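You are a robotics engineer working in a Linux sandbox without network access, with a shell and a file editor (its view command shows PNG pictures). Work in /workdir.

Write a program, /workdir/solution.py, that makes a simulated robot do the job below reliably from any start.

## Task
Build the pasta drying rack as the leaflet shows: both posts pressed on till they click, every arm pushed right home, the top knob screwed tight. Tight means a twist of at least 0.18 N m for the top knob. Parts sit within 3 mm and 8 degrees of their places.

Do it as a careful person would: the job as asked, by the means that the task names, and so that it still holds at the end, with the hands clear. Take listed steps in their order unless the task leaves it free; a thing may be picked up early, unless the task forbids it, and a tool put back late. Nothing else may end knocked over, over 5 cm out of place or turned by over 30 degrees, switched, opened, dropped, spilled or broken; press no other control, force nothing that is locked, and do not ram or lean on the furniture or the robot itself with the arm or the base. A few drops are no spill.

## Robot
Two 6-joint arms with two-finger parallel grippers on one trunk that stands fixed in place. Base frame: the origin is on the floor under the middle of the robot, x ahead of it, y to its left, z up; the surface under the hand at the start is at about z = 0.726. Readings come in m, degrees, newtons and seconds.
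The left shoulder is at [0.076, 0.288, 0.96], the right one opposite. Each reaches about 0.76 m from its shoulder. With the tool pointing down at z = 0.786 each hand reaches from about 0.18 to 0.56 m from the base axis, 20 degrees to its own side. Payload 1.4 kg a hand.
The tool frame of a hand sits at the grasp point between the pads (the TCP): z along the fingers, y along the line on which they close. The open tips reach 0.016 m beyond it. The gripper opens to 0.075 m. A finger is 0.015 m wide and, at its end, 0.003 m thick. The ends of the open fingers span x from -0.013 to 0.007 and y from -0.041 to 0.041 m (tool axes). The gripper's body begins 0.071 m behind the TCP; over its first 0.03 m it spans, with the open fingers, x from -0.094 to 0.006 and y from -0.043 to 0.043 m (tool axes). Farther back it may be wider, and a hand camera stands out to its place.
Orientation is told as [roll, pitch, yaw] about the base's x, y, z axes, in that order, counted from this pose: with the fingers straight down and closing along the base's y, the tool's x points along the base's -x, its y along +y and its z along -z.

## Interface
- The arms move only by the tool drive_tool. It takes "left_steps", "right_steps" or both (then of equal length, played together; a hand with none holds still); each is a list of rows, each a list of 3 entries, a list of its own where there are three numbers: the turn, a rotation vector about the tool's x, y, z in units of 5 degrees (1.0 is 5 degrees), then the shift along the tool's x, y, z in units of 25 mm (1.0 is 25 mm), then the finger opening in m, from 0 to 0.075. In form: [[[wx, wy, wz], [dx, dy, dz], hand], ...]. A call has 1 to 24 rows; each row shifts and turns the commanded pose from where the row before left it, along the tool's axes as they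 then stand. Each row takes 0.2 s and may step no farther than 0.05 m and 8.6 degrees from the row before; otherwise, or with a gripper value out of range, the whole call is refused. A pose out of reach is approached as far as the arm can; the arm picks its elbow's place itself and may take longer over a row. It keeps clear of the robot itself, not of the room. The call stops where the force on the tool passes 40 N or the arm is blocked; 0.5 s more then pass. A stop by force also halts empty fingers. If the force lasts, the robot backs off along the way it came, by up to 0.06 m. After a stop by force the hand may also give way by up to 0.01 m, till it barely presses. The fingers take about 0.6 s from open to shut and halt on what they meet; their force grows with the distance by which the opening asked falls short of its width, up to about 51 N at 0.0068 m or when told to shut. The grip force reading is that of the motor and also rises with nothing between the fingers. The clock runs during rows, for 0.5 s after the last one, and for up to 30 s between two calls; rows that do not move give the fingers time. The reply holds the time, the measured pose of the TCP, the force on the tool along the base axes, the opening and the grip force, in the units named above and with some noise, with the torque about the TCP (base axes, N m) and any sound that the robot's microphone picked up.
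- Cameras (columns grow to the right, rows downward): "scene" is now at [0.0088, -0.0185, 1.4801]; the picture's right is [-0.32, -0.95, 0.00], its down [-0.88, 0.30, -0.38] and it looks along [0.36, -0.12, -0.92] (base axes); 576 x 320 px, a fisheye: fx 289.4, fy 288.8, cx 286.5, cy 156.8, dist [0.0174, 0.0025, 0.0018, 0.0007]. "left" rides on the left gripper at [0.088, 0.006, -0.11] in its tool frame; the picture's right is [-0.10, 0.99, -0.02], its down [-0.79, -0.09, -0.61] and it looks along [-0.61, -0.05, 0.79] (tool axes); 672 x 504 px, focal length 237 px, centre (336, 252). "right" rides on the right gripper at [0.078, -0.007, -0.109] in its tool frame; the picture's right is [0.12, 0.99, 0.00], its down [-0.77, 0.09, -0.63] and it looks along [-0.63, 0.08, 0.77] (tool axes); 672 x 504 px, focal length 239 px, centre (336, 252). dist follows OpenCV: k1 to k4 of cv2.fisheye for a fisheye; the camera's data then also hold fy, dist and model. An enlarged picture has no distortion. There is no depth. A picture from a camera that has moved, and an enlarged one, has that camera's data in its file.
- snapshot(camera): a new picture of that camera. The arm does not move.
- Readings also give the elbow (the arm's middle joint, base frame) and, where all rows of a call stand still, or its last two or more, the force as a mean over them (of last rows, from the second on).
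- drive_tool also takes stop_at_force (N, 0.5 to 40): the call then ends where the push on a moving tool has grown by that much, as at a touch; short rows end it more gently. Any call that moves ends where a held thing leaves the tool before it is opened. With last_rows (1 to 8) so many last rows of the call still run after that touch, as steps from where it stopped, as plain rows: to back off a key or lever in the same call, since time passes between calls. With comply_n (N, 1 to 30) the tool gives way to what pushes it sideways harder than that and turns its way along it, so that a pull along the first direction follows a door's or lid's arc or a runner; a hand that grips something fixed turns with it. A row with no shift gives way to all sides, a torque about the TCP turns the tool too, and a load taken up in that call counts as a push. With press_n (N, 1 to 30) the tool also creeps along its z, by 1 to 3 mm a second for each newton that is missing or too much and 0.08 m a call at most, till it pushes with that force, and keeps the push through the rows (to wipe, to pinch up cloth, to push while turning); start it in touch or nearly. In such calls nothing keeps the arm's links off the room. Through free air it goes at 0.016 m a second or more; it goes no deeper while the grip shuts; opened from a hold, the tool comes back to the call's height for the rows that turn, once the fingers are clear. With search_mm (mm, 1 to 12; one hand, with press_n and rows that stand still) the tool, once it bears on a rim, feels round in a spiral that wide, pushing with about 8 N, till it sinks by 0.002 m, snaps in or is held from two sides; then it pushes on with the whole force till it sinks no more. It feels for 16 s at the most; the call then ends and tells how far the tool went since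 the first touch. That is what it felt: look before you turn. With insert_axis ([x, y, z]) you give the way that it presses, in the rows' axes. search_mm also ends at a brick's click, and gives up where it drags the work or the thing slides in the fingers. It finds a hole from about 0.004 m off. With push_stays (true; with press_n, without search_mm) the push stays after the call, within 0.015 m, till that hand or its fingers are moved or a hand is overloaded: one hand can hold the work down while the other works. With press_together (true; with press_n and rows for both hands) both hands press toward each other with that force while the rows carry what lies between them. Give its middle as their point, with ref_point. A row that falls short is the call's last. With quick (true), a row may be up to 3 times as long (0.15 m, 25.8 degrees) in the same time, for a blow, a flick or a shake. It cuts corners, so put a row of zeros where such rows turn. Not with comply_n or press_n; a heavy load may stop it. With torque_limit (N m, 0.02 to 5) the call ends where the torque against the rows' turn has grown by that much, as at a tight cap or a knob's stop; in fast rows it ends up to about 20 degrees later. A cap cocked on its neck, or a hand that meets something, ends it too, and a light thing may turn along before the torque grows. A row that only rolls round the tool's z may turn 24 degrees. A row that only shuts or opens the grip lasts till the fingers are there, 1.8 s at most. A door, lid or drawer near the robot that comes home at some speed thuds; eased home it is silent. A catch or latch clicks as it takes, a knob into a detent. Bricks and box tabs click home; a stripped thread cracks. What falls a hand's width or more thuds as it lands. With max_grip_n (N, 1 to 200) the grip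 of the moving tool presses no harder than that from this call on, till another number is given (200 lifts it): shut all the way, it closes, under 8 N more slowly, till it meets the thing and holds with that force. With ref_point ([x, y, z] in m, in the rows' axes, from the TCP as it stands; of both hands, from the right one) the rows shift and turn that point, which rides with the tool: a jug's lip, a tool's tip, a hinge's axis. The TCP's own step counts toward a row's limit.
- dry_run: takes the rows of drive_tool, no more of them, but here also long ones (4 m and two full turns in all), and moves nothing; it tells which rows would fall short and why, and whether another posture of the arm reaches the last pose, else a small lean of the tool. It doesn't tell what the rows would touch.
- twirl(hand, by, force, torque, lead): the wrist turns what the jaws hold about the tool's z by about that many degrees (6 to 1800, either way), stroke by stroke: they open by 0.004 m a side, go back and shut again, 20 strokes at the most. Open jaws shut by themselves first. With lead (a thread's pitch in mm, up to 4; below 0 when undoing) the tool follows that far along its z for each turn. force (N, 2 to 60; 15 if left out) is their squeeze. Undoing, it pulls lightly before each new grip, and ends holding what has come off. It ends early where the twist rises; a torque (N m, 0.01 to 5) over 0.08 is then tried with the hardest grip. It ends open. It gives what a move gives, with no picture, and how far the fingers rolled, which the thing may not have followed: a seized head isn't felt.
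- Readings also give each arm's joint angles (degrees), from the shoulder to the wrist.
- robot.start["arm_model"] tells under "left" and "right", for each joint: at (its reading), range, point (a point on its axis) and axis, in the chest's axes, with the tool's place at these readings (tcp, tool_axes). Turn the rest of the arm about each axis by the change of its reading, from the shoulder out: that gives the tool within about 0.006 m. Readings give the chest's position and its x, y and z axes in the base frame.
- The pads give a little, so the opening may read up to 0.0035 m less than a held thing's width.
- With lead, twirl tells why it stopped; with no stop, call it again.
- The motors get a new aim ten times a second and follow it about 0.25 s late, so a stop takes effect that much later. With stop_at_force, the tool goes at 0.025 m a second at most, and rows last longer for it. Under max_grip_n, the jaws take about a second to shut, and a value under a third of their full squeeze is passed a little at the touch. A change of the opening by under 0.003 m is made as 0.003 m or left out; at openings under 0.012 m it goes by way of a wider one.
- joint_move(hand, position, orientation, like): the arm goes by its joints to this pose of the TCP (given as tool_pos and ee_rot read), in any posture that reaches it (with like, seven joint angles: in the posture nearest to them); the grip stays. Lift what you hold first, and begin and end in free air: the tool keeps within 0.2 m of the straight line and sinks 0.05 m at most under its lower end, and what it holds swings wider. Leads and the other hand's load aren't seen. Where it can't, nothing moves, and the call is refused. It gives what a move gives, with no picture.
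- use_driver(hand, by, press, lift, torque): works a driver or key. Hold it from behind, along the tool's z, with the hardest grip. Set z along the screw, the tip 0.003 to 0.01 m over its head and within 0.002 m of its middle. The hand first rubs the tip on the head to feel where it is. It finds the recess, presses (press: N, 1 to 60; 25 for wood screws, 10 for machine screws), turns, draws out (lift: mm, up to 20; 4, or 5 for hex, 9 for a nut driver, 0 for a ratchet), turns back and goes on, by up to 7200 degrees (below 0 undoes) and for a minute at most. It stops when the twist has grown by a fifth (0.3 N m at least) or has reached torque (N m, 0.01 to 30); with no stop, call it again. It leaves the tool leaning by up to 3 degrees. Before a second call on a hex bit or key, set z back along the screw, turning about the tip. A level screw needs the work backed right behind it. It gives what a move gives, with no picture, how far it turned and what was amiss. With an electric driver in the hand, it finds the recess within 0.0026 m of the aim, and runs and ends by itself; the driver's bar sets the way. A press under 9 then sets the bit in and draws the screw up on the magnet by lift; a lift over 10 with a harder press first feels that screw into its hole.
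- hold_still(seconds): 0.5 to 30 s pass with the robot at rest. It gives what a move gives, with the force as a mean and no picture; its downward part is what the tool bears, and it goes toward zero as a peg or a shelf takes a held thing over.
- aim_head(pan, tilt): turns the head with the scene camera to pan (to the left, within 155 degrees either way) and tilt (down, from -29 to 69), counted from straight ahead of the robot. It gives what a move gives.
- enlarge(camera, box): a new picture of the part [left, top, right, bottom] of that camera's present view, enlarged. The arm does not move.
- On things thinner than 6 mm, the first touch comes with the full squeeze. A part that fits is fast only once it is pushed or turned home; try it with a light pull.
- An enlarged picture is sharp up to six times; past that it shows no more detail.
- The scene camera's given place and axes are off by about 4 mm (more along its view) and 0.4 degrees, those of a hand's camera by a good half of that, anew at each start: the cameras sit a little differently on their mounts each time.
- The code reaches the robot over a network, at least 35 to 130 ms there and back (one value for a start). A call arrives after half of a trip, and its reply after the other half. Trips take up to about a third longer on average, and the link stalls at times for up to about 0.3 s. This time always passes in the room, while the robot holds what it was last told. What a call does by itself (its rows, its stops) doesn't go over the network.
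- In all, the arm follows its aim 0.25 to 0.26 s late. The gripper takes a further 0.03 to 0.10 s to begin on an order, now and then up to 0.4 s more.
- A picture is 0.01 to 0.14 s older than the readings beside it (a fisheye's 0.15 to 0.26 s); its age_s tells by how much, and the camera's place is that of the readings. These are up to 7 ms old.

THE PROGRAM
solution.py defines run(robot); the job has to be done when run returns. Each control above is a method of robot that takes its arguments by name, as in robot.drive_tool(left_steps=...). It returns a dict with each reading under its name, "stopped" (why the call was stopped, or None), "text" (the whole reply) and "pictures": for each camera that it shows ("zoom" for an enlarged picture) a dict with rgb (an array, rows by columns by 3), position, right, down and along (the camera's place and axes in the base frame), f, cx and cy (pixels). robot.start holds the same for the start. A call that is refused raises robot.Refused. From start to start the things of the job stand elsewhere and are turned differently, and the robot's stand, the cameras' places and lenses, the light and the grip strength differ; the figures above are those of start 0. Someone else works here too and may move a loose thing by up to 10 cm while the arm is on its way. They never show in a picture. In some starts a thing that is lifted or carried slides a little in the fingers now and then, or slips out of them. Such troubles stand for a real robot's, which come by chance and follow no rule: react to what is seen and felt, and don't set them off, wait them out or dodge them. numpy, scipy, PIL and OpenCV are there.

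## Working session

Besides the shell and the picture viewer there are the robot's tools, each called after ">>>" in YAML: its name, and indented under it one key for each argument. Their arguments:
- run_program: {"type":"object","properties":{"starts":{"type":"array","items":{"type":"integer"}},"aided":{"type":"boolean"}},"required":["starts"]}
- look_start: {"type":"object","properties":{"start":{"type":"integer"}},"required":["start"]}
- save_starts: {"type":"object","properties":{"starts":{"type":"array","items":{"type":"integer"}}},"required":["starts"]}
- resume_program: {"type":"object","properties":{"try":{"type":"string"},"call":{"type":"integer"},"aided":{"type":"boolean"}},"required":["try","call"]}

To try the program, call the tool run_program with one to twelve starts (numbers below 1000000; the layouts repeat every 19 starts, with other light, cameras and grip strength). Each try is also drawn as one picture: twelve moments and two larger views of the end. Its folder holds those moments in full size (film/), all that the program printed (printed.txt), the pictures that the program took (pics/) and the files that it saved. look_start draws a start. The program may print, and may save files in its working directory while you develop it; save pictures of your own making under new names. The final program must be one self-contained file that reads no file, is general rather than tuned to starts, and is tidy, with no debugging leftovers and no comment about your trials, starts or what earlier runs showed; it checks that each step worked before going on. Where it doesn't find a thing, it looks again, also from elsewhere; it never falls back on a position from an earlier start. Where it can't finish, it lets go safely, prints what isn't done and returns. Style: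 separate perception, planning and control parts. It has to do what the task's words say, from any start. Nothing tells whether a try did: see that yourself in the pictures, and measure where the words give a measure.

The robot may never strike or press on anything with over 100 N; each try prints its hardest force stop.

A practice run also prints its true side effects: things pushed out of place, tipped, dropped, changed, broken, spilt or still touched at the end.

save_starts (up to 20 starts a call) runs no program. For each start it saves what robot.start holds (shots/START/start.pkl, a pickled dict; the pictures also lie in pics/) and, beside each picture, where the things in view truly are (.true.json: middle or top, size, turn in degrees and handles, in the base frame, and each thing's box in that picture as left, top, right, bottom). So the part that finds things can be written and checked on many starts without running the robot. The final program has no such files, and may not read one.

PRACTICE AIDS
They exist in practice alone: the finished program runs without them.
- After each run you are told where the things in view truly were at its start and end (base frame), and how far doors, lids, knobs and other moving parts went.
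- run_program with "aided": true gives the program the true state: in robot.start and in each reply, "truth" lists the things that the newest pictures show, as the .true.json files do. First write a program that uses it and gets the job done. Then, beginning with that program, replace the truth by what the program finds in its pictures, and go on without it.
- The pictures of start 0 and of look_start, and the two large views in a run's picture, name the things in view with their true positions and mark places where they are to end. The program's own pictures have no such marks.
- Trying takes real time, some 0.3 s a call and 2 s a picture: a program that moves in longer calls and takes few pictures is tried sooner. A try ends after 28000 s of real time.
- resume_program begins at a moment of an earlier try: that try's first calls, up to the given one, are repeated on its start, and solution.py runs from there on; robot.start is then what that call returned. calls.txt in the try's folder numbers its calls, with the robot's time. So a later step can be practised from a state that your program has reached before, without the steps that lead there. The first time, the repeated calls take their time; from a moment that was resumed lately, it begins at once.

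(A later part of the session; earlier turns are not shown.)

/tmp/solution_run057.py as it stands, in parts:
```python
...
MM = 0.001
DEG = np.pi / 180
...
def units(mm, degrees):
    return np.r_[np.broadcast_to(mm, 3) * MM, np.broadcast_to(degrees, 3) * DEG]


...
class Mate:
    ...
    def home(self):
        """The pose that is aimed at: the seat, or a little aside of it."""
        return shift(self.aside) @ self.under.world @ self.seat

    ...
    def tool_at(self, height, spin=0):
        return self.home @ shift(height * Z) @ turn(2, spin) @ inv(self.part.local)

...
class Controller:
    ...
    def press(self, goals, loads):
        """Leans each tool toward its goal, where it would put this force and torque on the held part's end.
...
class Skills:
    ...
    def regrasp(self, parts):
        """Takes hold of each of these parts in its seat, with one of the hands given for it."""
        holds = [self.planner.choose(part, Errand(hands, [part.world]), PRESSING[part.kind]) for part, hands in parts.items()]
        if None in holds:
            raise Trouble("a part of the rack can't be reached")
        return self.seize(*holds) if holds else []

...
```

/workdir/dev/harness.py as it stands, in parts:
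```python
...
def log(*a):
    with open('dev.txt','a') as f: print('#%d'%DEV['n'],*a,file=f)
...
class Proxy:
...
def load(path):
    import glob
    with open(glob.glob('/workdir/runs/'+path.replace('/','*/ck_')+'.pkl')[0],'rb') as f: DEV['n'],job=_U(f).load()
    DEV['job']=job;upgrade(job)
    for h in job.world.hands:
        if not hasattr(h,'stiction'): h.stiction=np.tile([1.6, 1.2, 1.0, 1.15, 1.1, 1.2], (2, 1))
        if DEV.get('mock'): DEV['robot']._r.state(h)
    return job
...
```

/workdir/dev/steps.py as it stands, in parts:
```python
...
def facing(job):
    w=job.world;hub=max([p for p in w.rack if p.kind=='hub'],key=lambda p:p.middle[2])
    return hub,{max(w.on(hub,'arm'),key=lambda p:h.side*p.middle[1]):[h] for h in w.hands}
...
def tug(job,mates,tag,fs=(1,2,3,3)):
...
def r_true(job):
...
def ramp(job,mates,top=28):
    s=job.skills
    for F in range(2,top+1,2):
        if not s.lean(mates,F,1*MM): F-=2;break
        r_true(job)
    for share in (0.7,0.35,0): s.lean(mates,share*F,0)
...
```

```bash
cd /workdir; dev/lt 065 | grep -v "look\|creep"
```

```text
#347 face 60.54614552654144 [-1.512 -2.036 -0. ]
#347 hold hub left 0.1 17.5 tilt 140 72 [0.347 -0.059 0.918]
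#351 rack 0.88(812)/0.94(679) [347.3 -58.4 756.3] lon0.5 arm0.6 arm1.0 arm0.4 arm1.2 hub0.1
#357 take hub (([0.4, -0.1, -0.9, 0.1, 0.2, -0.2]), 0.0536)
#364 rack 0.94(743)/0.86(272) [345.6 -60.3 756.3] lon0.6 arm0.8 arm1.0 arm0.8 arm1.2 hub0.0
#366 face 0.993922348738484 [0.017 0.118 -0. ]
#366 hold arm left 0.9 98.6 tilt 240 29 [0.402 0.16 0.755]
#368 hold arm right 4.1 72.7 tilt 250 29 [0.338 -0.308 0.755]
#371 locate arm 0.99(124) 0.93(450) 0.99 [-0.6 1.1 -2.3 0.6 -0.3 0.3]
#372 locate arm 0.99(130) 0.99(450) 0.99 [0.9 -0.9 -0.4 -0. -0.3 0.2]
#376 take arm (([-0.5, 0.9, 0.7, 0.5, -0.1, -0.2]), 0.0106) (([-0.4, -1. , -0.1, -0. , -0.4, 0.1]), 0.0103)
#378 in hand arm 0.93 [-1.8 -0.5 2.3 0.1 -0.1 -0.3]
#379 in hand arm 0.95 [-0.1 -0. 0.1 0. -0.3 -0. ]
#382 in hand arm 0.95 [-0.2 0. 0.7 0. -0.1 -0. ]
#385 in hand arm 0.90 [-0.1 0.1 0.1 -0. -0. 0.1]
#386 R [124. 125.5] roll [11, 11] z [0.927, 0.925] [0.348, -0.067, 0.918] 0
#408 lean 0.0 True [1. 0.1 10.6 0. -0.1 0.1] [-4.88 3.51 -2.06]
#409 lean 0 True [0.3 -0.3 11.5 -0.1 -0.2 0.1] [-1. 0.74 -1.68]
#412 R [95.1 125.5] roll [11, 11] z [0.924, 0.925] [0.348, -0.067, 0.918] 0
#428 lean 0.0 True [0.8 -0.4 11.3 0. -0. 0.2] [-4.22 -3.07 -2.33]
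#429 lean 0.75 True [0.5 -1.2 8.7 0.1 -0. -0.1] [-3.19 -3.65 -1.67]
#430 lean 0 True [0.8 0.2 9.9 -0. -0. 0. ] [-4.16 -2.22 -2.21]
#433 R [95.1 94.1] roll [11, 10] z [0.924, 0.924] [0.348, -0.067, 0.918] 0
#433 checkpoint entered t=195 cpu=6
#433 overreach [(0.009569778493864114), (0.007745474117553701)]
#434 lean 3.5999999999999996 True [0.6 0.4 9.5 -0.2 -0.1 0.2] [0.1 -1.7 8.4 -0.2 -0.2 -0.3] [-0.47 4.94 -1.97] [-5.14 -6.28 -2.42]
#434 tq [0.21 0.03 0.09] [0.03 -0.06 -0.03] 0.0106 0.0103
#435 R [93. 94.1] roll [11, 10] z [0.924, 0.924] [0.349, -0.066, 0.919] 0
#436 lean 7.800000000000001 True [1.6 0.3 9.2 -0.2 -0.4 0.1] [1. -1.7 8.3 -0.1 -0.3 -0.4] [-0.7 10.46 -1.61] [-5.3 -10.99 -0.36]
#436 tq [0.08 0.12 0.01] [-0.01 0.08 0.1 ] 0.0106 0.0103
#437 R [93.9 93.2] roll [11, 10] z [0.924, 0.924] [0.349, -0.067, 0.918] 0
#438 lean 12 True [2.1 -0.5 9.2 -0.3 -0. 10. ] [0.8 -0.7 6. 0.4 0.1 9.2] [-4.84 13.39 -3. ] [2.2 -9.49 3.41]
#438 tq [0.23 -0.2 0.08] [-0.07 0.22 0.06] 0.0106 0.0103
#439 R [92. 93.4] roll [4, 19] z [0.924, 0.923] [0.35, -0.065, 0.918] 1
#440 lean 12 True [1.4 -1.7 5.5 -0.5 0.3 -9.9] [0.9 -1.1 5.4 0.5 -0.4 -10.2] [8.14 8.94 1.29] [-8.25 -12.2 -2.73]
#440 tq [0.05 0.19 0.01] [-0.24 -0.19 -0.09] 0.0106 0.0103
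#441 R [87.9 92.2] roll [20, 4] z [0.923, 0.924] [0.35, -0.065, 0.918] 1
#442 lean 13 True [2.4 -0.9 4.2 0.1 -0.1 9.4] [0.9 -0.6 2.3 0.6 0.1 9.6] [-4.44 14.49 -2.9 ] [2.01 -10.29 2.77]
#442 tq [0.3 -0.27 0.06] [-0.08 0.26 0.05] 0.0106 0.0103
#443 R [85.1 90.2] roll [4, 19] z [0.923, 0.923] [0.35, -0.064, 0.918] 1
#444 lean 13 True [1.6 -2. 2.6 -1. 0.1 -9.6] [-0.3 -1.3 2.2 0.2 -0. -10.3] [8.47 10.64 2.85] [-8.79 -13.86 -1.91]
#444 tq [0. 0.27 -0.02] [-0.17 -0.28 0. ] 0.0106 0.0103
#445 R [84.9 89.1] roll [19, 6] z [0.923, 0.924] [0.35, -0.064, 0.918] 1
#446 lean 14 True [2.1 -0.9 3. -0. -0.3 9.2] [-0.3 -0.3 -0. 0.6 0.1 9.5] [-4.34 16.02 -2.23] [1.75 -11.35 3.94]
#446 tq [0.2 -0.36 0.04] [-0.08 0.28 0.08] 0.0106 0.0103
#447 R [84.7 87.3] roll [5, 21] z [0.924, 0.924] [0.351, -0.064, 0.918] 0
#448 lean 14 True [0.6 -2.1 2.5 -1.1 -0.1 -9.9] [-0.7 -1. -0.6 0.5 0.1 -10.3] [8.53 12.34 3.38] [-8.95 -14.54 -2.2 ]
#448 tq [0. 0.38 -0.08] [-0.18 -0.21 -0.09] 0.0106 0.0103
#449 R [83.7 87.1] roll [18, 5] z [0.923, 0.925] [0.35, -0.064, 0.918] 1
#450 lean 15 True [1.5 -0.9 2.8 -0.2 -0.4 9.6] [-0.7 -0.4 -3.5 0.5 0.1 9.7] [-4.03 17.1 -2.26] [1.62 -12.48 3.91]
#450 tq [0.27 -0.29 0.12] [-0.09 0.23 0.07] 0.0106 0.0103
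#451 R [84.7 84.2] roll [5, 21] z [0.924, 0.924] [0.351, -0.064, 0.918] 0
#452 lean 15 True [0.7 -2.3 2.2 -1.3 -0.2 -9.7] [-1.3 -0.9 -3. 0.1 0.2 -10.4] [8.82 12.72 2.93] [-9.69 -15.54 -1.61]
#452 tq [-0.02 0.33 -0.07] [-0.13 -0.36 -0.03] 0.0106 0.0103
#453 R [83.5 85.1] roll [18, 6] z [0.923, 0.925] [0.351, -0.064, 0.918] 1
#454 lean 16 True [1.2 -1. 2.9 -0.3 -0.4 9.8] [-0.5 0. -4. 1. 0.3 9.5] [-4.49 18.07 -2.23] [1.51 -13.71 4. ]
#454 tq [0.24 -0.37 0.1 ] [-0.03 0.37 0.06] 0.0106 0.0103
#455 R [84.7 84.2] roll [5, 16] z [0.924, 0.924] [0.351, -0.064, 0.918] 0
#456 lean 16 True [0.9 -2.9 1.5 -1.2 0.1 -9.8] [-1.4 -0.7 -2.8 0.4 0.3 -10.1] [9.36 13.8 3.08] [-10.13 -16.65 -1.98]
#456 tq [-0.05 0.37 0.01] [-0.11 -0.34 -0.08] 0.0106 0.0103
#457 R [84.7 84.2] roll [18, 5] z [0.923, 0.925] [0.351, -0.065, 0.918] 1
#458 lean 16 True [1.4 -1.6 2.1 -0.2 -0.3 9.9] [-0.5 0.5 -3.9 1.1 0.3 9.6] [-4.14 18.46 -2.02] [1.61 -13.87 4.22]
#458 tq [0.24 -0.34 0.11] [-0.06 0.33 0.07] 0.0106 0.0103
#459 R [84.7 84.2] roll [6, 17] z [0.924, 0.924] [0.351, -0.065, 0.918] 0
#460 lean 16 True [0.6 -3.1 0.7 -1.3 -0.1 -9.8] [-1. -0.1 -2.5 0.5 0.1 -10.3] [9.59 13.9 3.35] [-9.64 -16.07 -2.08]
#460 tq [0.02 0.3 0.01] [-0.22 -0.3 -0.07] 0.0106 0.0103
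#461 R [84.7 84.2] roll [18, 6] z [0.923, 0.925] [0.351, -0.066, 0.918] 1
#462 lean 12.8 True [1.3 -2.1 1.8 -0.3 -0.3 -0.7] [-0.8 0.5 -3.9 0.9 0.4 -0.3] [-4.4 14.28 -1.97] [2.6 -10.53 3.72]
#462 tq [0.27 -0.31 0.12] [-0.03 0.3 0.05] 0.0106 0.0103
#463 R [83.7 85.1] roll [10, 10] z [0.924, 0.924] [0.351, -0.065, 0.918] 1
#464 lean 6.4 True [1. -1.4 1.9 -0.2 -0. -0.4] [-1. 0.4 -3.9 0.6 0.1 -0.2] [-2.5 6.89 -1.84] [-4.66 -9.13 -2.67]
#464 tq [0.14 -0.19 0.14] [0.11 0. -0.11] 0.0106 0.0103
#465 R [84.7 84.2] roll [9, 10] z [0.924, 0.925] [0.351, -0.066, 0.918] 1
#466 lean 0 True [0.5 -1.5 2. -0.1 0. -0.4] [-1. 1.3 -4.2 0.3 0.2 0.1] [-2.2 1.67 -1.81] [0.48 -0.23 0.17]
#466 tq [0.04 -0.07 0.07] [0. 0.12 -0.08] 0.0106 0.0103
#467 R [84.7 84.2] roll [9, 10] z [0.924, 0.925] [0.351, -0.066, 0.918] 1
#468 TUG worked 1 [1.8 0.7] [4.07 -4.23 1.03] [2.79 2.47 0.6 ]
#469 TUG worked 2 [2.3 0.7] [4.8 -6.17 1.58] [5.38 4.64 2.16]
#470 TUG worked 3 [3. 0.8] [4.49 -7.3 2.1 ] [5.69 4.78 1.78]
#471 TUG worked 3 [3.2 0.7] [4.9 -7.62 1.69] [4.87 4.72 2.51]
#472 TRUTH tugged [0.35, -0.065, 0.918] 1 @78 r84.7 y0.6 z6 a0 t10 e25 | @-102 r84.0 y-0.6 z7 a0 t10 e27
```

```bash
cd /workdir && cat >> dev/steps.py <<'EOF'
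def lean2(job,mates,force,ahead,spins):
    goals={m.hand:m.tool_at(m.height-ahead,sp*DEG) for m,sp in zip(mates,spins)}
    ok=job.control.press(goals,{m.hand:-np.kron((force,0),m.home[:3,2]) for m in mates});r=job.link.reply
    log('lean2',force,spins,ok,*[(m.offset/units(1,1)).round(1) for m in mates],*[np.array(r.get(m.hand.name+"_mean force",r[m.hand.name+"_force"])) for m in mates],*[m.hand.torque[1] for m in mates])
    return r_true(job)
EOF
cat > dev/x9.py <<'EOF'
def run(robot):
    Proxy(robot);job=load('065_start258/entered');w=job.world;s=job.skills
    mates=[h.mate for h in w.hands]
    ramp(job,mates,26)
    if not tug(job,mates,'straight'): return
    for sp in (5,10,14,18,22,26,30,20,10,0): lean2(job,mates,0,0,(sp/2,sp))
    tug(job,mates,'twisted')
EOF
dev/mk dev/x9.py; grep -c "" runs/065_start258/calls.txt; sed -n '430,436p' runs/065_start258/calls.txt
```

```text
473
430 713.0 s drive_tool
431 713.1 s enlarge
432 713.3 s enlarge
433 713.8 s snapshot
434 715.3 s drive_tool
435 715.4 s snapshot
436 716.8 s drive_tool
```

>>> resume_program:
  try: "065_start258"
  call: 433
  aided: true

```text
start 258: the program crashed; ended at 732 s after 23 calls; force stops 0; side effects: rack arm2 is still touched; rack arm8 is still touched; picture: runs/066_start258/film.png
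truly, at the start (base frame, m): rack foot middle [0.336, -0.074, 0.757], turned 144.0 degrees; six-sided hub middle [0.578, -0.024, 0.75], turned 126.0 degrees; drying arm middle [0.396, 0.072, 0.755], turned 171.0 degrees; drying arm middle [0.402, 0.112, 0.755], turned 171.0 degrees; drying arm middle [0.409, 0.152, 0.755], turned 171.0 degrees; drying arm middle [0.415, 0.192, 0.755], turned 171.0 degrees; drying arm middle [0.421, 0.233, 0.755], turned 171.0 degrees; drying arm middle [0.427, 0.273, 0.755], turned 171.0 degrees; six-sided hub middle [0.495, -0.377, 0.753], turned 27.0 degrees; drying arm middle [0.35, -0.235, 0.755], turned -9.0 degrees; drying arm middle [0.344, -0.275, 0.755], turned 171.0 degrees; drying arm middle [0.338, -0.315, 0.755], turned 171.0 degrees; drying arm middle [0.332, -0.356, 0.755], turned 171.0 degrees; drying arm middle [0.326, -0.396, 0.755], turned 171.0 degrees; drying arm middle [0.32, -0.436, 0.755], turned 171.0 degrees; long post middle [0.493, -0.1, 0.754], turned -9.0 degrees
truly, at the end (base frame, m): rack foot middle [0.349, -0.064, 0.757], turned -100.0 degrees; six-sided hub middle [0.578, -0.024, 0.75], turned 125.0 degrees; drying arm middle [0.271, -0.093, 0.925], turned -159.0 degrees; drying arm middle [0.284, -0.01, 0.925], turned 141.0 degrees; drying arm middle [0.367, 0.022, 0.924], turned 78.0 degrees; drying arm middle [0.415, 0.192, 0.755], turned 171.0 degrees; drying arm middle [0.421, 0.233, 0.755], turned 171.0 degrees; drying arm middle [0.427, 0.273, 0.755], turned 171.0 degrees; six-sided hub middle [0.349, -0.064, 0.919], turned -159.0 degrees; drying arm middle [0.428, -0.031, 0.923], turned -157.0 degrees; drying arm middle [0.416, -0.115, 0.924], turned -37.0 degrees; drying arm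 middle [0.33, -0.154, 0.923], turned -103.0 degrees; drying arm middle [0.332, -0.356, 0.755], turned 171.0 degrees; drying arm middle [0.326, -0.396, 0.755], turned 171.0 degrees; drying arm middle [0.32, -0.436, 0.755], turned 171.0 degrees; long post middle [0.349, -0.064, 0.851], turned 17.0 degrees
Traceback (most recent call last):
  File "solution.py", line 2987, in run
    ramp(job,mates,26)
    ~~~~^^^^^^^^^^^^^^
  File "solution.py", line 2954, in ramp
    if not s.lean(mates,F,1*MM): F-=2;break
           ~~~~~~^^^^^^^^^^^^^^
  File "solution.py", line 2899, in _logged_lean
    done=_lean(s,mates,force,*a,**k);r=s.control.link.reply
  File "solution.py", line 2255, in lean
    return self.control.press(goals, {mate.hand: -np.kron((force, twist), mate.home[:3, 2]) for mate in mates})
           ~~~~~~~~~~~~~~~~~~^^^^^^^^^^^^^^^^^^^^^^^^^^^^^^^^^^^^^^^^^^^^^^^^^^^^^^^^^^^^^^^^^^^^^^^^^^^^^^^^^^
  File "solution.py", line 2120, in press
    self.play(paths)
    ~~~~~~~~~^^^^^^^
  File "solution.py", line 1984, in play
    self._drive({hand: [hand.aim, *poses[hand][first:first + 24]] for hand in poses})
    ~~~~~~~~~~~^^^^^^^^^^^^^^^^^^^^^^^^^^^^^^^^^^^^^^^^^^^^^^^^^^^^^^^^^^^^^^^^^^^^^^
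  File "solution.py", line 1999, in _drive
    raise Trouble(mishap or "a pose was out of reach")
<run_path>.Trouble: a pose was out of reach
```

```bash
cd /workdir; dev/lt 066 | grep -v "look\|creep"
```

```text
#434 lean 2 True [0.7 0.1 10.2 -0.2 -0.1 0.2] [0.4 -1.6 8.3 -0.2 0.1 -0.1] [1.22 0.57 -1.23] [-4.11 -3.29 -1.84]
#435 R [93.9 94.1] roll [11, 10] z [0.924, 0.924] [0.349, -0.066, 0.919] 0
#436 lean 4 True [0.6 0.5 10. -0.2 -0.1 0.2] [0.4 -1.4 8.5 -0.1 -0.1 -0.2] [0.87 4.75 -1.07] [-5.46 -6.41 -1.97]
#437 R [93. 94.1] roll [11, 10] z [0.924, 0.924] [0.349, -0.066, 0.919] 0
#438 lean 6 True [0.8 0.3 10.1 -0.2 -0.1 0.1] [0.5 -1.2 8.1 -0.1 -0. -0.2] [-0.2 6.45 -0.58] [-5.11 -8.54 -2.24]
#439 R [93. 94.1] roll [11, 10] z [0.924, 0.924] [0.349, -0.066, 0.919] 0
#440 lean 8 True [1.1 0.2 10. -0.2 -0.2 0.1] [0.6 -1.3 8.2 0. -0. -0.2] [-2.14 9.53 -2.92] [-5.85 -10.45 -2.12]
#441 R [93. 94.1] roll [11, 10] z [0.924, 0.924] [0.349, -0.066, 0.919] 0
#442 lean 10 True [0.9 0. 9.6 -0.2 -0.1 0.1] [0.7 -1.5 8.4 -0. -0.1 -0.2] [-0.69 10.3 -1.96] [-6.08 -12.41 -1.85]
#443 R [93. 94.1] roll [11, 10] z [0.924, 0.924] [0.349, -0.066, 0.919] 0
#444 lean 12 True [0.9 0.1 9.5 -0.3 -0.2 0.1] [0.8 -1.4 8.6 0. -0.1 -0.2] [-1.05 14.14 -2.97] [-7.94 -14.77 -2.26]
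#445 R [93. 94.1] roll [11, 10] z [0.924, 0.924] [0.349, -0.066, 0.919] 0
#446 lean 14 True [1.1 0.1 9.4 -0.2 -0.2 0.1] [0.8 -1.1 8.7 0.1 -0.2 -0.2] [0.51 14.75 -1.86] [-6.1 -15.35 -1.89]
#447 R [93. 94.1] roll [11, 10] z [0.924, 0.924] [0.349, -0.066, 0.919] 0
#448 lean 16 True [1.1 0.1 9.1 -0.3 -0.2 0.1] [0.7 -1.3 8.7 0.1 -0.1 -0.2] [0.9 16.68 -2.05] [-7.59 -16.34 -1.6 ]
#449 R [93. 94.1] roll [11, 10] z [0.924, 0.924] [0.349, -0.066, 0.919] 0
#450 lean 18 True [0.4 0.8 7.6 -0.1 0.2 0.2] [0.1 0.1 6.2 0. 0.4 0. ] [-0.94 19.13 -3.14] [-8.48 -18.71 -2.46]
#451 R [88.8 93.7] roll [11, 10] z [0.924, 0.924] [0.349, -0.063, 0.919] 0
#452 lean 20 True [1.2 1.3 6.5 -0. -0.3 0.1] [0.7 -1.2 6.3 0.7 -0.3 -0.2] [-0.61 23.75 -2.33] [-7.79 -23.34 -2.09]
#453 R [88.8 93. ] roll [11, 10] z [0.925, 0.924] [0.349, -0.064, 0.919] 0
#454 lean 22 True [1.3 -0.3 5.8 -0.3 -0.2 -0. ] [0.9 -0.6 5.7 0.9 0.2 -0.6] [-2.12 23.92 -2.42] [-10.22 -21.41 -1.66]
#455 R [86.9 93. ] roll [11, 10] z [0.924, 0.924] [0.349, -0.063, 0.919] 0
#456 drive_tool {'left hand out of reach, approached as far as the arm can': 'row 1 (row 1: the arm would meet the other arm; short by 0.004 m and 1.0 degrees)'}
```

```bash
cd /workdir && cat > dev/x10.py <<'EOF'
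def run(robot):
    Proxy(robot);job=load('065_start258/entered');w=job.world;s=job.skills
    mates=[h.mate for h in w.hands];L,R=mates
    for sp in (8,12,15,18,21,25):
        lean2(job,mates,3,1*MM,(0,sp))
        if lean2(job,mates,5,2*MM,(0,sp))[1]<90: break
    for _ in range(3): lean2(job,mates,5,2*MM,(0,sp))
    lean2(job,mates,0,0,(0,sp))
    log('LOOSE?',not tug(job,mates,'rolled'))
    for _ in range(3): lean2(job,mates,4,2*MM,(0,sp))
    for sp in (15,10,5,0,-5,-10): lean2(job,mates,4,1*MM,(0,sp))
    lean2(job,mates,0,0,(0,sp))
    log('LOOSE?',not tug(job,mates,'back'))
EOF
dev/mk dev/x10.py
```

```text
(no output)
```

>>> resume_program:
  try: "065_start258"
  call: 433
  aided: true

```text
start 258: the program ran to its end; ended at 759 s after 50 calls; force stops 0; side effects: rack arm2 is still touched; rack arm8 is still touched; picture: runs/067_start258/film.png
truly, at the start (base frame, m): rack foot middle [0.336, -0.074, 0.757], turned 144.0 degrees; six-sided hub middle [0.578, -0.024, 0.75], turned 126.0 degrees; drying arm middle [0.396, 0.072, 0.755], turned 171.0 degrees; drying arm middle [0.402, 0.112, 0.755], turned 171.0 degrees; drying arm middle [0.409, 0.152, 0.755], turned 171.0 degrees; drying arm middle [0.415, 0.192, 0.755], turned 171.0 degrees; drying arm middle [0.421, 0.233, 0.755], turned 171.0 degrees; drying arm middle [0.427, 0.273, 0.755], turned 171.0 degrees; six-sided hub middle [0.495, -0.377, 0.753], turned 27.0 degrees; drying arm middle [0.35, -0.235, 0.755], turned -9.0 degrees; drying arm middle [0.344, -0.275, 0.755], turned 171.0 degrees; drying arm middle [0.338, -0.315, 0.755], turned 171.0 degrees; drying arm middle [0.332, -0.356, 0.755], turned 171.0 degrees; drying arm middle [0.326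, -0.396, 0.755], turned 171.0 degrees; drying arm middle [0.32, -0.436, 0.755], turned 171.0 degrees; long post middle [0.493, -0.1, 0.754], turned -9.0 degrees
truly, at the end (base frame, m): rack foot middle [0.348, -0.069, 0.757], turned -100.0 degrees; six-sided hub middle [0.579, -0.024, 0.75], turned 125.0 degrees; drying arm middle [0.267, -0.095, 0.925], turned -162.0 degrees; drying arm middle [0.285, -0.013, 0.926], turned 138.0 degrees; drying arm middle [0.367, 0.022, 0.924], turned 78.0 degrees; drying arm middle [0.415, 0.192, 0.755], turned 171.0 degrees; drying arm middle [0.421, 0.233, 0.755], turned 171.0 degrees; drying arm middle [0.427, 0.273, 0.755], turned 171.0 degrees; six-sided hub middle [0.348, -0.069, 0.918], turned -162.0 degrees; drying arm middle [0.427, -0.041, 0.922], turned -160.0 degrees; drying arm middle [0.412, -0.125, 0.922], turned -41.0 degrees; drying arm middle [0.33, -0.151, 0.923], turned -102.0 degrees; drying arm middle [0.332, -0.356, 0.755], turned 171.0 degrees; drying arm middle [0.326, -0.396, 0.755], turned 171.0 degrees; drying arm middle [0.32, -0.436, 0.755], turned 171.0 degrees; long post middle [0.348, -0.069, 0.851], turned 18.0 degrees
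```

```bash
cd /workdir; dev/lt 067 | grep -v "look\|creep"
```

```text
#434 lean2 3 (0, 8) True [1.1 0.4 10.6 -0.2 -0.2 0.2] [0.2 -1.5 7.3 -0.1 0.4 7.4] [0.3 2.28 -1.04] [3.97 -0.72 1.72] 0.0 0.18
#435 R [93.9 93.2] roll [11, 17] z [0.924, 0.923] [0.349, -0.066, 0.918] 1
#436 lean2 5 (0, 8) True [1.3 0.4 10.4 -0.2 -0.3 0.1] [0.5 -1.4 6.7 0. -0.1 7.7] [-0.54 8.28 -1.6 ] [-5.32 -9.65 -1.21] 0.0 0.0
#437 R [93. 94.1] roll [11, 18] z [0.924, 0.924] [0.349, -0.065, 0.918] 1
#438 lean2 3 (0, 12) True [1.2 0.4 10.6 -0.1 -0.2 0.1] [0.5 -1.1 6.4 -0. -0.3 11.4] [1.32 2.12 0.46] [3.35 -1.67 2.2 ] 0.04 0.18
#439 R [93.9 92.2] roll [11, 21] z [0.924, 0.924] [0.349, -0.066, 0.918] 1
#440 lean2 5 (0, 12) True [1.3 0.3 10.1 -0.1 -0.2 0.1] [0.9 -1.5 6.1 -0.1 -0.5 11.7] [-2.14 7.23 -2.31] [1.34 -4.69 3.58] 0.01 0.17
#441 R [93.9 92.2] roll [11, 22] z [0.924, 0.924] [0.349, -0.066, 0.918] 1
#442 lean2 3 (0, 15) True [0.2 0.6 9. -0. 0.2 0.2] [-0.2 -0.8 1.4 -0.2 0.5 14.9] [-0.12 2.87 -0.42] [3.91 0.37 1.16] 0.02 0.18
#443 R [93.2 85.7] roll [11, 24] z [0.925, 0.924] [0.348, -0.067, 0.919] 1
#444 lean2 5 (0, 15) True [0.7 0.9 8. -0.3 -0.1 0.2] [1.1 -1.8 0.4 -0. 0. 14.5] [-3.28 8.83 -2.45] [-3.74 -8.24 -1.9 ] 0.0 -0.09
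#445 R [93.9 84. ] roll [11, 24] z [0.925, 0.923] [0.348, -0.068, 0.919] 1
#446 lean2 5 (0, 15) True [1.1 1. 7.7 -0.2 -0.1 0.2] [1.3 -1.4 0.1 -0.1 -0.3 15. ] [-3.78 9.87 -1.82] [-3.99 -8.97 -0.91] 0.03 0.15
#447 R [93.9 84. ] roll [11, 25] z [0.924, 0.923] [0.348, -0.068, 0.918] 1
#448 lean2 5 (0, 15) True [1. 1.1 7.6 -0.2 -0.1 0.2] [1.4 -1.3 0.1 0. -0.2 14.9] [-3.18 9.67 -1.83] [-5.82 -8.75 -1.2 ] 0.03 -0.06
#449 R [93.9 84. ] roll [11, 25] z [0.924, 0.923] [0.348, -0.068, 0.918] 1
#450 lean2 5 (0, 15) True [1.2 1.1 7.7 -0.2 -0.1 0.2] [1.3 -1.3 0.1 0. -0.2 14.9] [-3.41 9.77 -1.78] [-5.04 -8.36 -1.38] 0.03 0.06
#451 R [93.9 84. ] roll [11, 25] z [0.924, 0.923] [0.348, -0.068, 0.918] 0
#452 lean2 0 (0, 15) True [0.7 0.4 8.7 -0.2 -0.1 0.2] [0.8 0.6 1.1 0. -0.3 15.2] [-2.96 2.13 -2.45] [-0.43 0.32 -1.57] -0.02 0.04
#453 R [93.9 84. ] roll [11, 25] z [0.924, 0.923] [0.348, -0.068, 0.918] 0
#454 TUG rolled 1 [2.1 2.3] [-4.38 1.36 -3.14] [2.64 4.05 1.13]
#455 TUG rolled 2 [4. 6.6] [-1.74 -1.68 -1.78] [2.15 4.18 1.55]
#456 TRUTH tugged [0.348, -0.065, 0.918] 0 @78 r93.0 y0.3 z6 a0 t11 e24 | @-101 r93.0 y0.3 z6 a0 t25 e26
#457 LOOSE? True
#458 lean2 4 (0, 15) True [-0.2 0.7 8.9 0. 0.1 0.2] [-0.9 -1.6 3.3 -0.2 0.4 14.8] [4.04 3.35 1.17] [1.28 -0.88 0.98] 0.1 0.09
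#459 R [94.1 88.1] roll [11, 25] z [0.925, 0.924] [0.348, -0.067, 0.919] 0
#460 lean2 4 (0, 15) True [0.7 0.1 6.8 -0.1 -0.3 -0.1] [0.9 -1.4 1.1 -0.1 0.2 14.7] [-1.18 6.6 -1.1 ] [-4.04 -8.03 -1.62] 0.05 -0.01
#461 R [93.2 84. ] roll [11, 24] z [0.925, 0.923] [0.348, -0.069, 0.918] 1
#462 lean2 4 (0, 15) True [0.5 0.4 6.4 -0.1 -0.2 -0. ] [1.1 -1.4 1.2 -0. -0.2 14.7] [-1.8 7.01 -1.12] [-4.5 -8.69 -2.36] -0.08 -0.06
#463 R [93. 84.] roll [11, 25] z [0.925, 0.923] [0.348, -0.069, 0.918] 1
#464 lean2 4 (0, 15) True [0.6 0.2 6.7 -0.2 -0.2 -0. ] [1. -1. 1.2 0. -0.2 14.8] [-1.58 5.78 -1.29] [-4.05 -6.83 -2.07] -0.1 0.04
#465 R [93. 84.] roll [11, 25] z [0.925, 0.923] [0.348, -0.069, 0.918] 1
#466 lean2 4 (0, 10) True [0.6 0.2 6.8 -0.2 -0.3 -0. ] [1.4 -1.4 1.6 -0.1 -0.2 9.8] [-1.05 5.38 -1.69] [-6.02 -5.96 -2.21] -0.02 -0.19
#467 R [93.2 84. ] roll [11, 20] z [0.925, 0.923] [0.348, -0.069, 0.918] 1
#468 lean2 4 (0, 5) True [0.6 0.1 6.8 -0.2 -0.3 -0. ] [1.4 -1.4 1.6 -0.3 -0.3 5. ] [-1.28 5.3 -1.54] [-6.2 -6.09 -2.52] -0.06 -0.21
#469 R [93.2 84. ] roll [11, 15] z [0.925, 0.923] [0.348, -0.069, 0.918] 1
#470 lean2 4 (0, 0) True [0.4 -0.1 6.7 -0.2 -0.2 -0.1] [1.2 -1.5 1.7 -0.4 -0.2 0. ] [0.29 4.45 -0.8 ] [-6.43 -5.15 -2.31] 0.02 -0.2
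#471 R [93.2 84. ] roll [11, 10] z [0.925, 0.923] [0.348, -0.069, 0.918] 1
#472 lean2 4 (0, -5) True [0.4 -0.1 6.6 -0.2 -0.2 -0.1] [1.1 -1.7 1.8 -0.3 -0.1 -4.9] [-0.26 4.71 -0.78] [-6.51 -5.5 -2.72] -0.06 -0.16
#473 R [93.2 84. ] roll [11, 6] z [0.925, 0.923] [0.348, -0.069, 0.918] 1
#474 lean2 4 (0, -10) True [0.4 -0.1 6.6 -0.2 -0.2 -0.1] [0.9 -1.9 1.9 -0.2 -0.3 -10.2] [0.08 4.44 -1.48] [-6.59 -5.65 -2.31] -0.07 -0.14
#475 R [93.2 84. ] roll [11, 4] z [0.925, 0.923] [0.348, -0.069, 0.919] 1
#476 lean2 0 (0, -10) True [0.6 -0.9 7.8 -0.3 -0.2 -0. ] [0.9 -0.2 2.5 0.1 -0.1 -10.2] [-2.68 1.89 -1.5 ] [-0.55 0.21 -1.8 ] -0.09 -0.05
#477 R [93.2 84. ] roll [11, 4] z [0.925, 0.923] [0.348, -0.069, 0.918] 1
#478 TUG back 1 [1. 0.5] [2.45 -3.36 0.09] [0.06 2.74 -1.66]
#479 TUG back 2 [1.7 0.8] [4.11 -5.89 0.78] [1.99 4.29 -0.85]
#480 TUG back 3 [1.8 1.3] [2.96 -5.88 0.12] [3.87 6.08 -0.02]
#481 TUG back 3 [1.9 1.3] [4.86 -6.82 0.87] [3.33 6.21 0.17]
#482 TRUTH tugged [0.348, -0.069, 0.918] 1 @78 r93.0 y0.3 z6 a0 t11 e23 | @-102 r84.0 y-0.6 z5 a0 t4 e22
#483 LOOSE? False
```

```bash
cd /workdir
cat > dev/x11.py <<'EOF'
def run(robot):
    r=robot.snapshot(camera='scene');t=r.get('truth') or []
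    t=t['things'] if isinstance(t,dict) else t
    print([(x['centre'],x['tilt']) for x in t if 'arm' in x['name'] and (x['centre'][2]>0.757 or x['tilt'])])
    print(r['left_ee_rot'],r['right_ee_rot'])
EOF
dev/mk dev/x11.py; python - <<'EOF'
import json,glob,collections
c=collections.Counter()
for f in glob.glob('/workdir/shots/*/pics/*scene.true.json'):
    t=json.load(open(f));t=t['things'] if isinstance(t,dict) and 'things' in t else t
    for x in t:
        if 'arm' in x['name']: c[x['tilt']]+=1
print(c)
EOF
```

```text
Counter({0: 240})
```

>>> resume_program:
  try: "054_start258"
  call: 289
  aided: true

```text
start 258: the program crashed; ended at 531 s after 1 calls; force stops 0; side effects: rack arm1 is still touched; rack arm7 is still touched; picture: runs/068_start258/film.png
truly, at the start (base frame, m): rack foot middle [0.336, -0.074, 0.757], turned 144.0 degrees; six-sided hub middle [0.578, -0.024, 0.75], turned 126.0 degrees; drying arm middle [0.396, 0.072, 0.755], turned 171.0 degrees; drying arm middle [0.402, 0.112, 0.755], turned 171.0 degrees; drying arm middle [0.409, 0.152, 0.755], turned 171.0 degrees; drying arm middle [0.415, 0.192, 0.755], turned 171.0 degrees; drying arm middle [0.421, 0.233, 0.755], turned 171.0 degrees; drying arm middle [0.427, 0.273, 0.755], turned 171.0 degrees; six-sided hub middle [0.495, -0.377, 0.753], turned 27.0 degrees; drying arm middle [0.35, -0.235, 0.755], turned -9.0 degrees; drying arm middle [0.344, -0.275, 0.755], turned 171.0 degrees; drying arm middle [0.338, -0.315, 0.755], turned 171.0 degrees; drying arm middle [0.332, -0.356, 0.755], turned 171.0 degrees; drying arm middle [0.326, -0.396, 0.755], turned 171.0 degrees; drying arm middle [0.32, -0.436, 0.755], turned 171.0 degrees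; long post middle [0.493, -0.1, 0.754], turned -9.0 degrees
truly, at the end (base frame, m): rack foot middle [0.348, -0.067, 0.757], turned -163.0 degrees; six-sided hub middle [0.578, -0.024, 0.75], turned 126.0 degrees; drying arm middle [0.285, -0.011, 0.924], turned 138.0 degrees; drying arm middle [0.402, 0.113, 0.803], turned 171.0 degrees; drying arm middle [0.409, 0.152, 0.755], turned 171.0 degrees; drying arm middle [0.415, 0.192, 0.755], turned 171.0 degrees; drying arm middle [0.421, 0.233, 0.755], turned 171.0 degrees; drying arm middle [0.427, 0.273, 0.755], turned 171.0 degrees; six-sided hub middle [0.348, -0.067, 0.918], turned 138.0 degrees; drying arm middle [0.413, -0.121, 0.923], turned 141.0 degrees; drying arm middle [0.344, -0.275, 0.804], turned 171.0 degrees; drying arm middle [0.338, -0.315, 0.755], turned 171.0 degrees; drying arm middle [0.332, -0.356, 0.755], turned 171.0 degrees; drying arm middle [0.326, -0.396, 0.755], turned 171.0 degrees; drying arm middle [0.32, -0.436, 0.755], turned 171.0 degrees; long post middle [0.348, -0.067, 0.851], turned -45.0 degrees
[([0.285, -0.011, 0.924], 7), ([0.402, 0.113, 0.803], 0), ([0.413, -0.121, 0.923], 23), ([0.344, -0.275, 0.804], 0)]
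Traceback (most recent call last):
  File "solution.py", line 2988, in run
    print(r['left_ee_rot'],r['right_ee_rot'])
          ~^^^^^^^^^^^^^^^
KeyError: 'left_ee_rot'
```

```bash
cd /workdir && sed -i '/ee_rot/d' dev/x11.py && dev/mk dev/x11.py
```

```text
(no output)
```

>>> resume_program:
  try: "054_start258"
  call: 338
  aided: true

```text
start 258: the program ran to its end; ended at 596 s after 1 calls; force stops 0; side effects: rack arm1 is still touched; rack arm7 is still touched; picture: runs/069_start258/film.png
truly, at the start (base frame, m): rack foot middle [0.336, -0.074, 0.757], turned 144.0 degrees; six-sided hub middle [0.578, -0.024, 0.75], turned 126.0 degrees; drying arm middle [0.396, 0.072, 0.755], turned 171.0 degrees; drying arm middle [0.402, 0.112, 0.755], turned 171.0 degrees; drying arm middle [0.409, 0.152, 0.755], turned 171.0 degrees; drying arm middle [0.415, 0.192, 0.755], turned 171.0 degrees; drying arm middle [0.421, 0.233, 0.755], turned 171.0 degrees; drying arm middle [0.427, 0.273, 0.755], turned 171.0 degrees; six-sided hub middle [0.495, -0.377, 0.753], turned 27.0 degrees; drying arm middle [0.35, -0.235, 0.755], turned -9.0 degrees; drying arm middle [0.344, -0.275, 0.755], turned 171.0 degrees; drying arm middle [0.338, -0.315, 0.755], turned 171.0 degrees; drying arm middle [0.332, -0.356, 0.755], turned 171.0 degrees; drying arm middle [0.326, -0.396, 0.755], turned 171.0 degrees; drying arm middle [0.32, -0.436, 0.755], turned 171.0 degrees; long post middle [0.493, -0.1, 0.754], turned -9.0 degrees
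truly, at the end (base frame, m): rack foot middle [0.35, -0.065, 0.757], turned -162.0 degrees; six-sided hub middle [0.578, -0.024, 0.75], turned 125.0 degrees; drying arm middle [0.287, -0.01, 0.924], turned 139.0 degrees; drying arm middle [0.366, 0.017, 0.924], turned 79.0 degrees; drying arm middle [0.409, 0.152, 0.755], turned 171.0 degrees; drying arm middle [0.415, 0.192, 0.755], turned 171.0 degrees; drying arm middle [0.421, 0.233, 0.755], turned 171.0 degrees; drying arm middle [0.427, 0.273, 0.755], turned 171.0 degrees; six-sided hub middle [0.35, -0.066, 0.918], turned 139.0 degrees; drying arm middle [0.415, -0.119, 0.923], turned 141.0 degrees; drying arm middle [0.333, -0.148, 0.924], turned -102.0 degrees; drying arm middle [0.338, -0.315, 0.755], turned 171.0 degrees; drying arm middle [0.332, -0.356, 0.755], turned 171.0 degrees; drying arm middle [0.326, -0.396, 0.755], turned 171.0 degrees; drying arm middle [0.32, -0.436, 0.755], turned 171.0 degrees; long post middle [0.35, -0.066, 0.851], turned -45.0 degrees
[([0.287, -0.01, 0.924], 7), ([0.366, 0.017, 0.924], 9), ([0.415, -0.119, 0.923], 23), ([0.333, -0.148, 0.924], 29)]
```

```bash
cd /workdir && cat >> dev/steps.py <<'EOF'
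def pull_force(job,mates,spins,fs=(0,1.5,3,4.5,6,8,10,12,14,16)):
    s=job.skills;r0=np.array(r_true(job))
    for f in fs:
        s.control.press({m.hand:m.tool_at(m.height+1*MM,sp*DEG) for m,sp in zip(mates,spins)},{m.hand:np.r_[f*m.home[:3,2]*(1,1,0)-0.3*Z,0,0,0] for m in mates})
        r=job.link.reply
        log('PULL',spins,f,*[np.array(r.get(m.hand.name+"_mean force",r[m.hand.name+"_force"])) for m in mates],*['%.1f'%(m.height/MM) for m in mates])
        if (np.array(r_true(job))-r0).max()>1.8: break
    lean2(job,mates,0,0,spins)
EOF
cat > dev/x12.py <<'EOF'
def run(robot):
    Proxy(robot);job=load('054_start258/pair7');w=job.world;s=job.skills
    hub,two=facing(job)
    mates=s.regrasp(two);L,R=mates
    for sp in (-10,-14,-20,8,15,30):
        lean2(job,mates,2,0,(5,sp))
        pull_force(job,mates,(5,sp))
        for _ in range(2): lean2(job,mates,4,3*MM,(5,0))
EOF
dev/mk dev/x12.py
```

```text
(no output)
```

>>> resume_program:
  try: "054_start258"
  call: 347
  aided: true

```text
start 258: the program ran to its end; ended at 710 s after 99 calls; force stops 0; side effects: rack arm1 is still touched; rack arm7 is still touched; picture: runs/070_start258/film.png
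truly, at the start (base frame, m): rack foot middle [0.336, -0.074, 0.757], turned 144.0 degrees; six-sided hub middle [0.578, -0.024, 0.75], turned 126.0 degrees; drying arm middle [0.396, 0.072, 0.755], turned 171.0 degrees; drying arm middle [0.402, 0.112, 0.755], turned 171.0 degrees; drying arm middle [0.409, 0.152, 0.755], turned 171.0 degrees; drying arm middle [0.415, 0.192, 0.755], turned 171.0 degrees; drying arm middle [0.421, 0.233, 0.755], turned 171.0 degrees; drying arm middle [0.427, 0.273, 0.755], turned 171.0 degrees; six-sided hub middle [0.495, -0.377, 0.753], turned 27.0 degrees; drying arm middle [0.35, -0.235, 0.755], turned -9.0 degrees; drying arm middle [0.344, -0.275, 0.755], turned 171.0 degrees; drying arm middle [0.338, -0.315, 0.755], turned 171.0 degrees; drying arm middle [0.332, -0.356, 0.755], turned 171.0 degrees; drying arm middle [0.326, -0.396, 0.755], turned 171.0 degrees; drying arm middle [0.32, -0.436, 0.755], turned 171.0 degrees; long post middle [0.493, -0.1, 0.754], turned -9.0 degrees
truly, at the end (base frame, m): rack foot middle [0.348, -0.067, 0.757], turned -160.0 degrees; six-sided hub middle [0.579, -0.024, 0.75], turned 125.0 degrees; drying arm middle [0.287, -0.009, 0.924], turned 136.0 degrees; drying arm middle [0.369, 0.03, 0.93], turned 79.0 degrees; drying arm middle [0.409, 0.152, 0.755], turned 171.0 degrees; drying arm middle [0.415, 0.192, 0.755], turned 171.0 degrees; drying arm middle [0.421, 0.233, 0.755], turned 171.0 degrees; drying arm middle [0.427, 0.273, 0.755], turned 171.0 degrees; six-sided hub middle [0.349, -0.067, 0.918], turned 136.0 degrees; drying arm middle [0.411, -0.125, 0.923], turned 137.0 degrees; drying arm middle [0.331, -0.15, 0.924], turned -101.0 degrees; drying arm middle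 [0.338, -0.315, 0.755], turned 171.0 degrees; drying arm middle [0.332, -0.356, 0.755], turned 171.0 degrees; drying arm middle [0.326, -0.396, 0.755], turned 171.0 degrees; drying arm middle [0.32, -0.436, 0.755], turned 171.0 degrees; long post middle [0.348, -0.067, 0.851], turned -43.0 degrees
```

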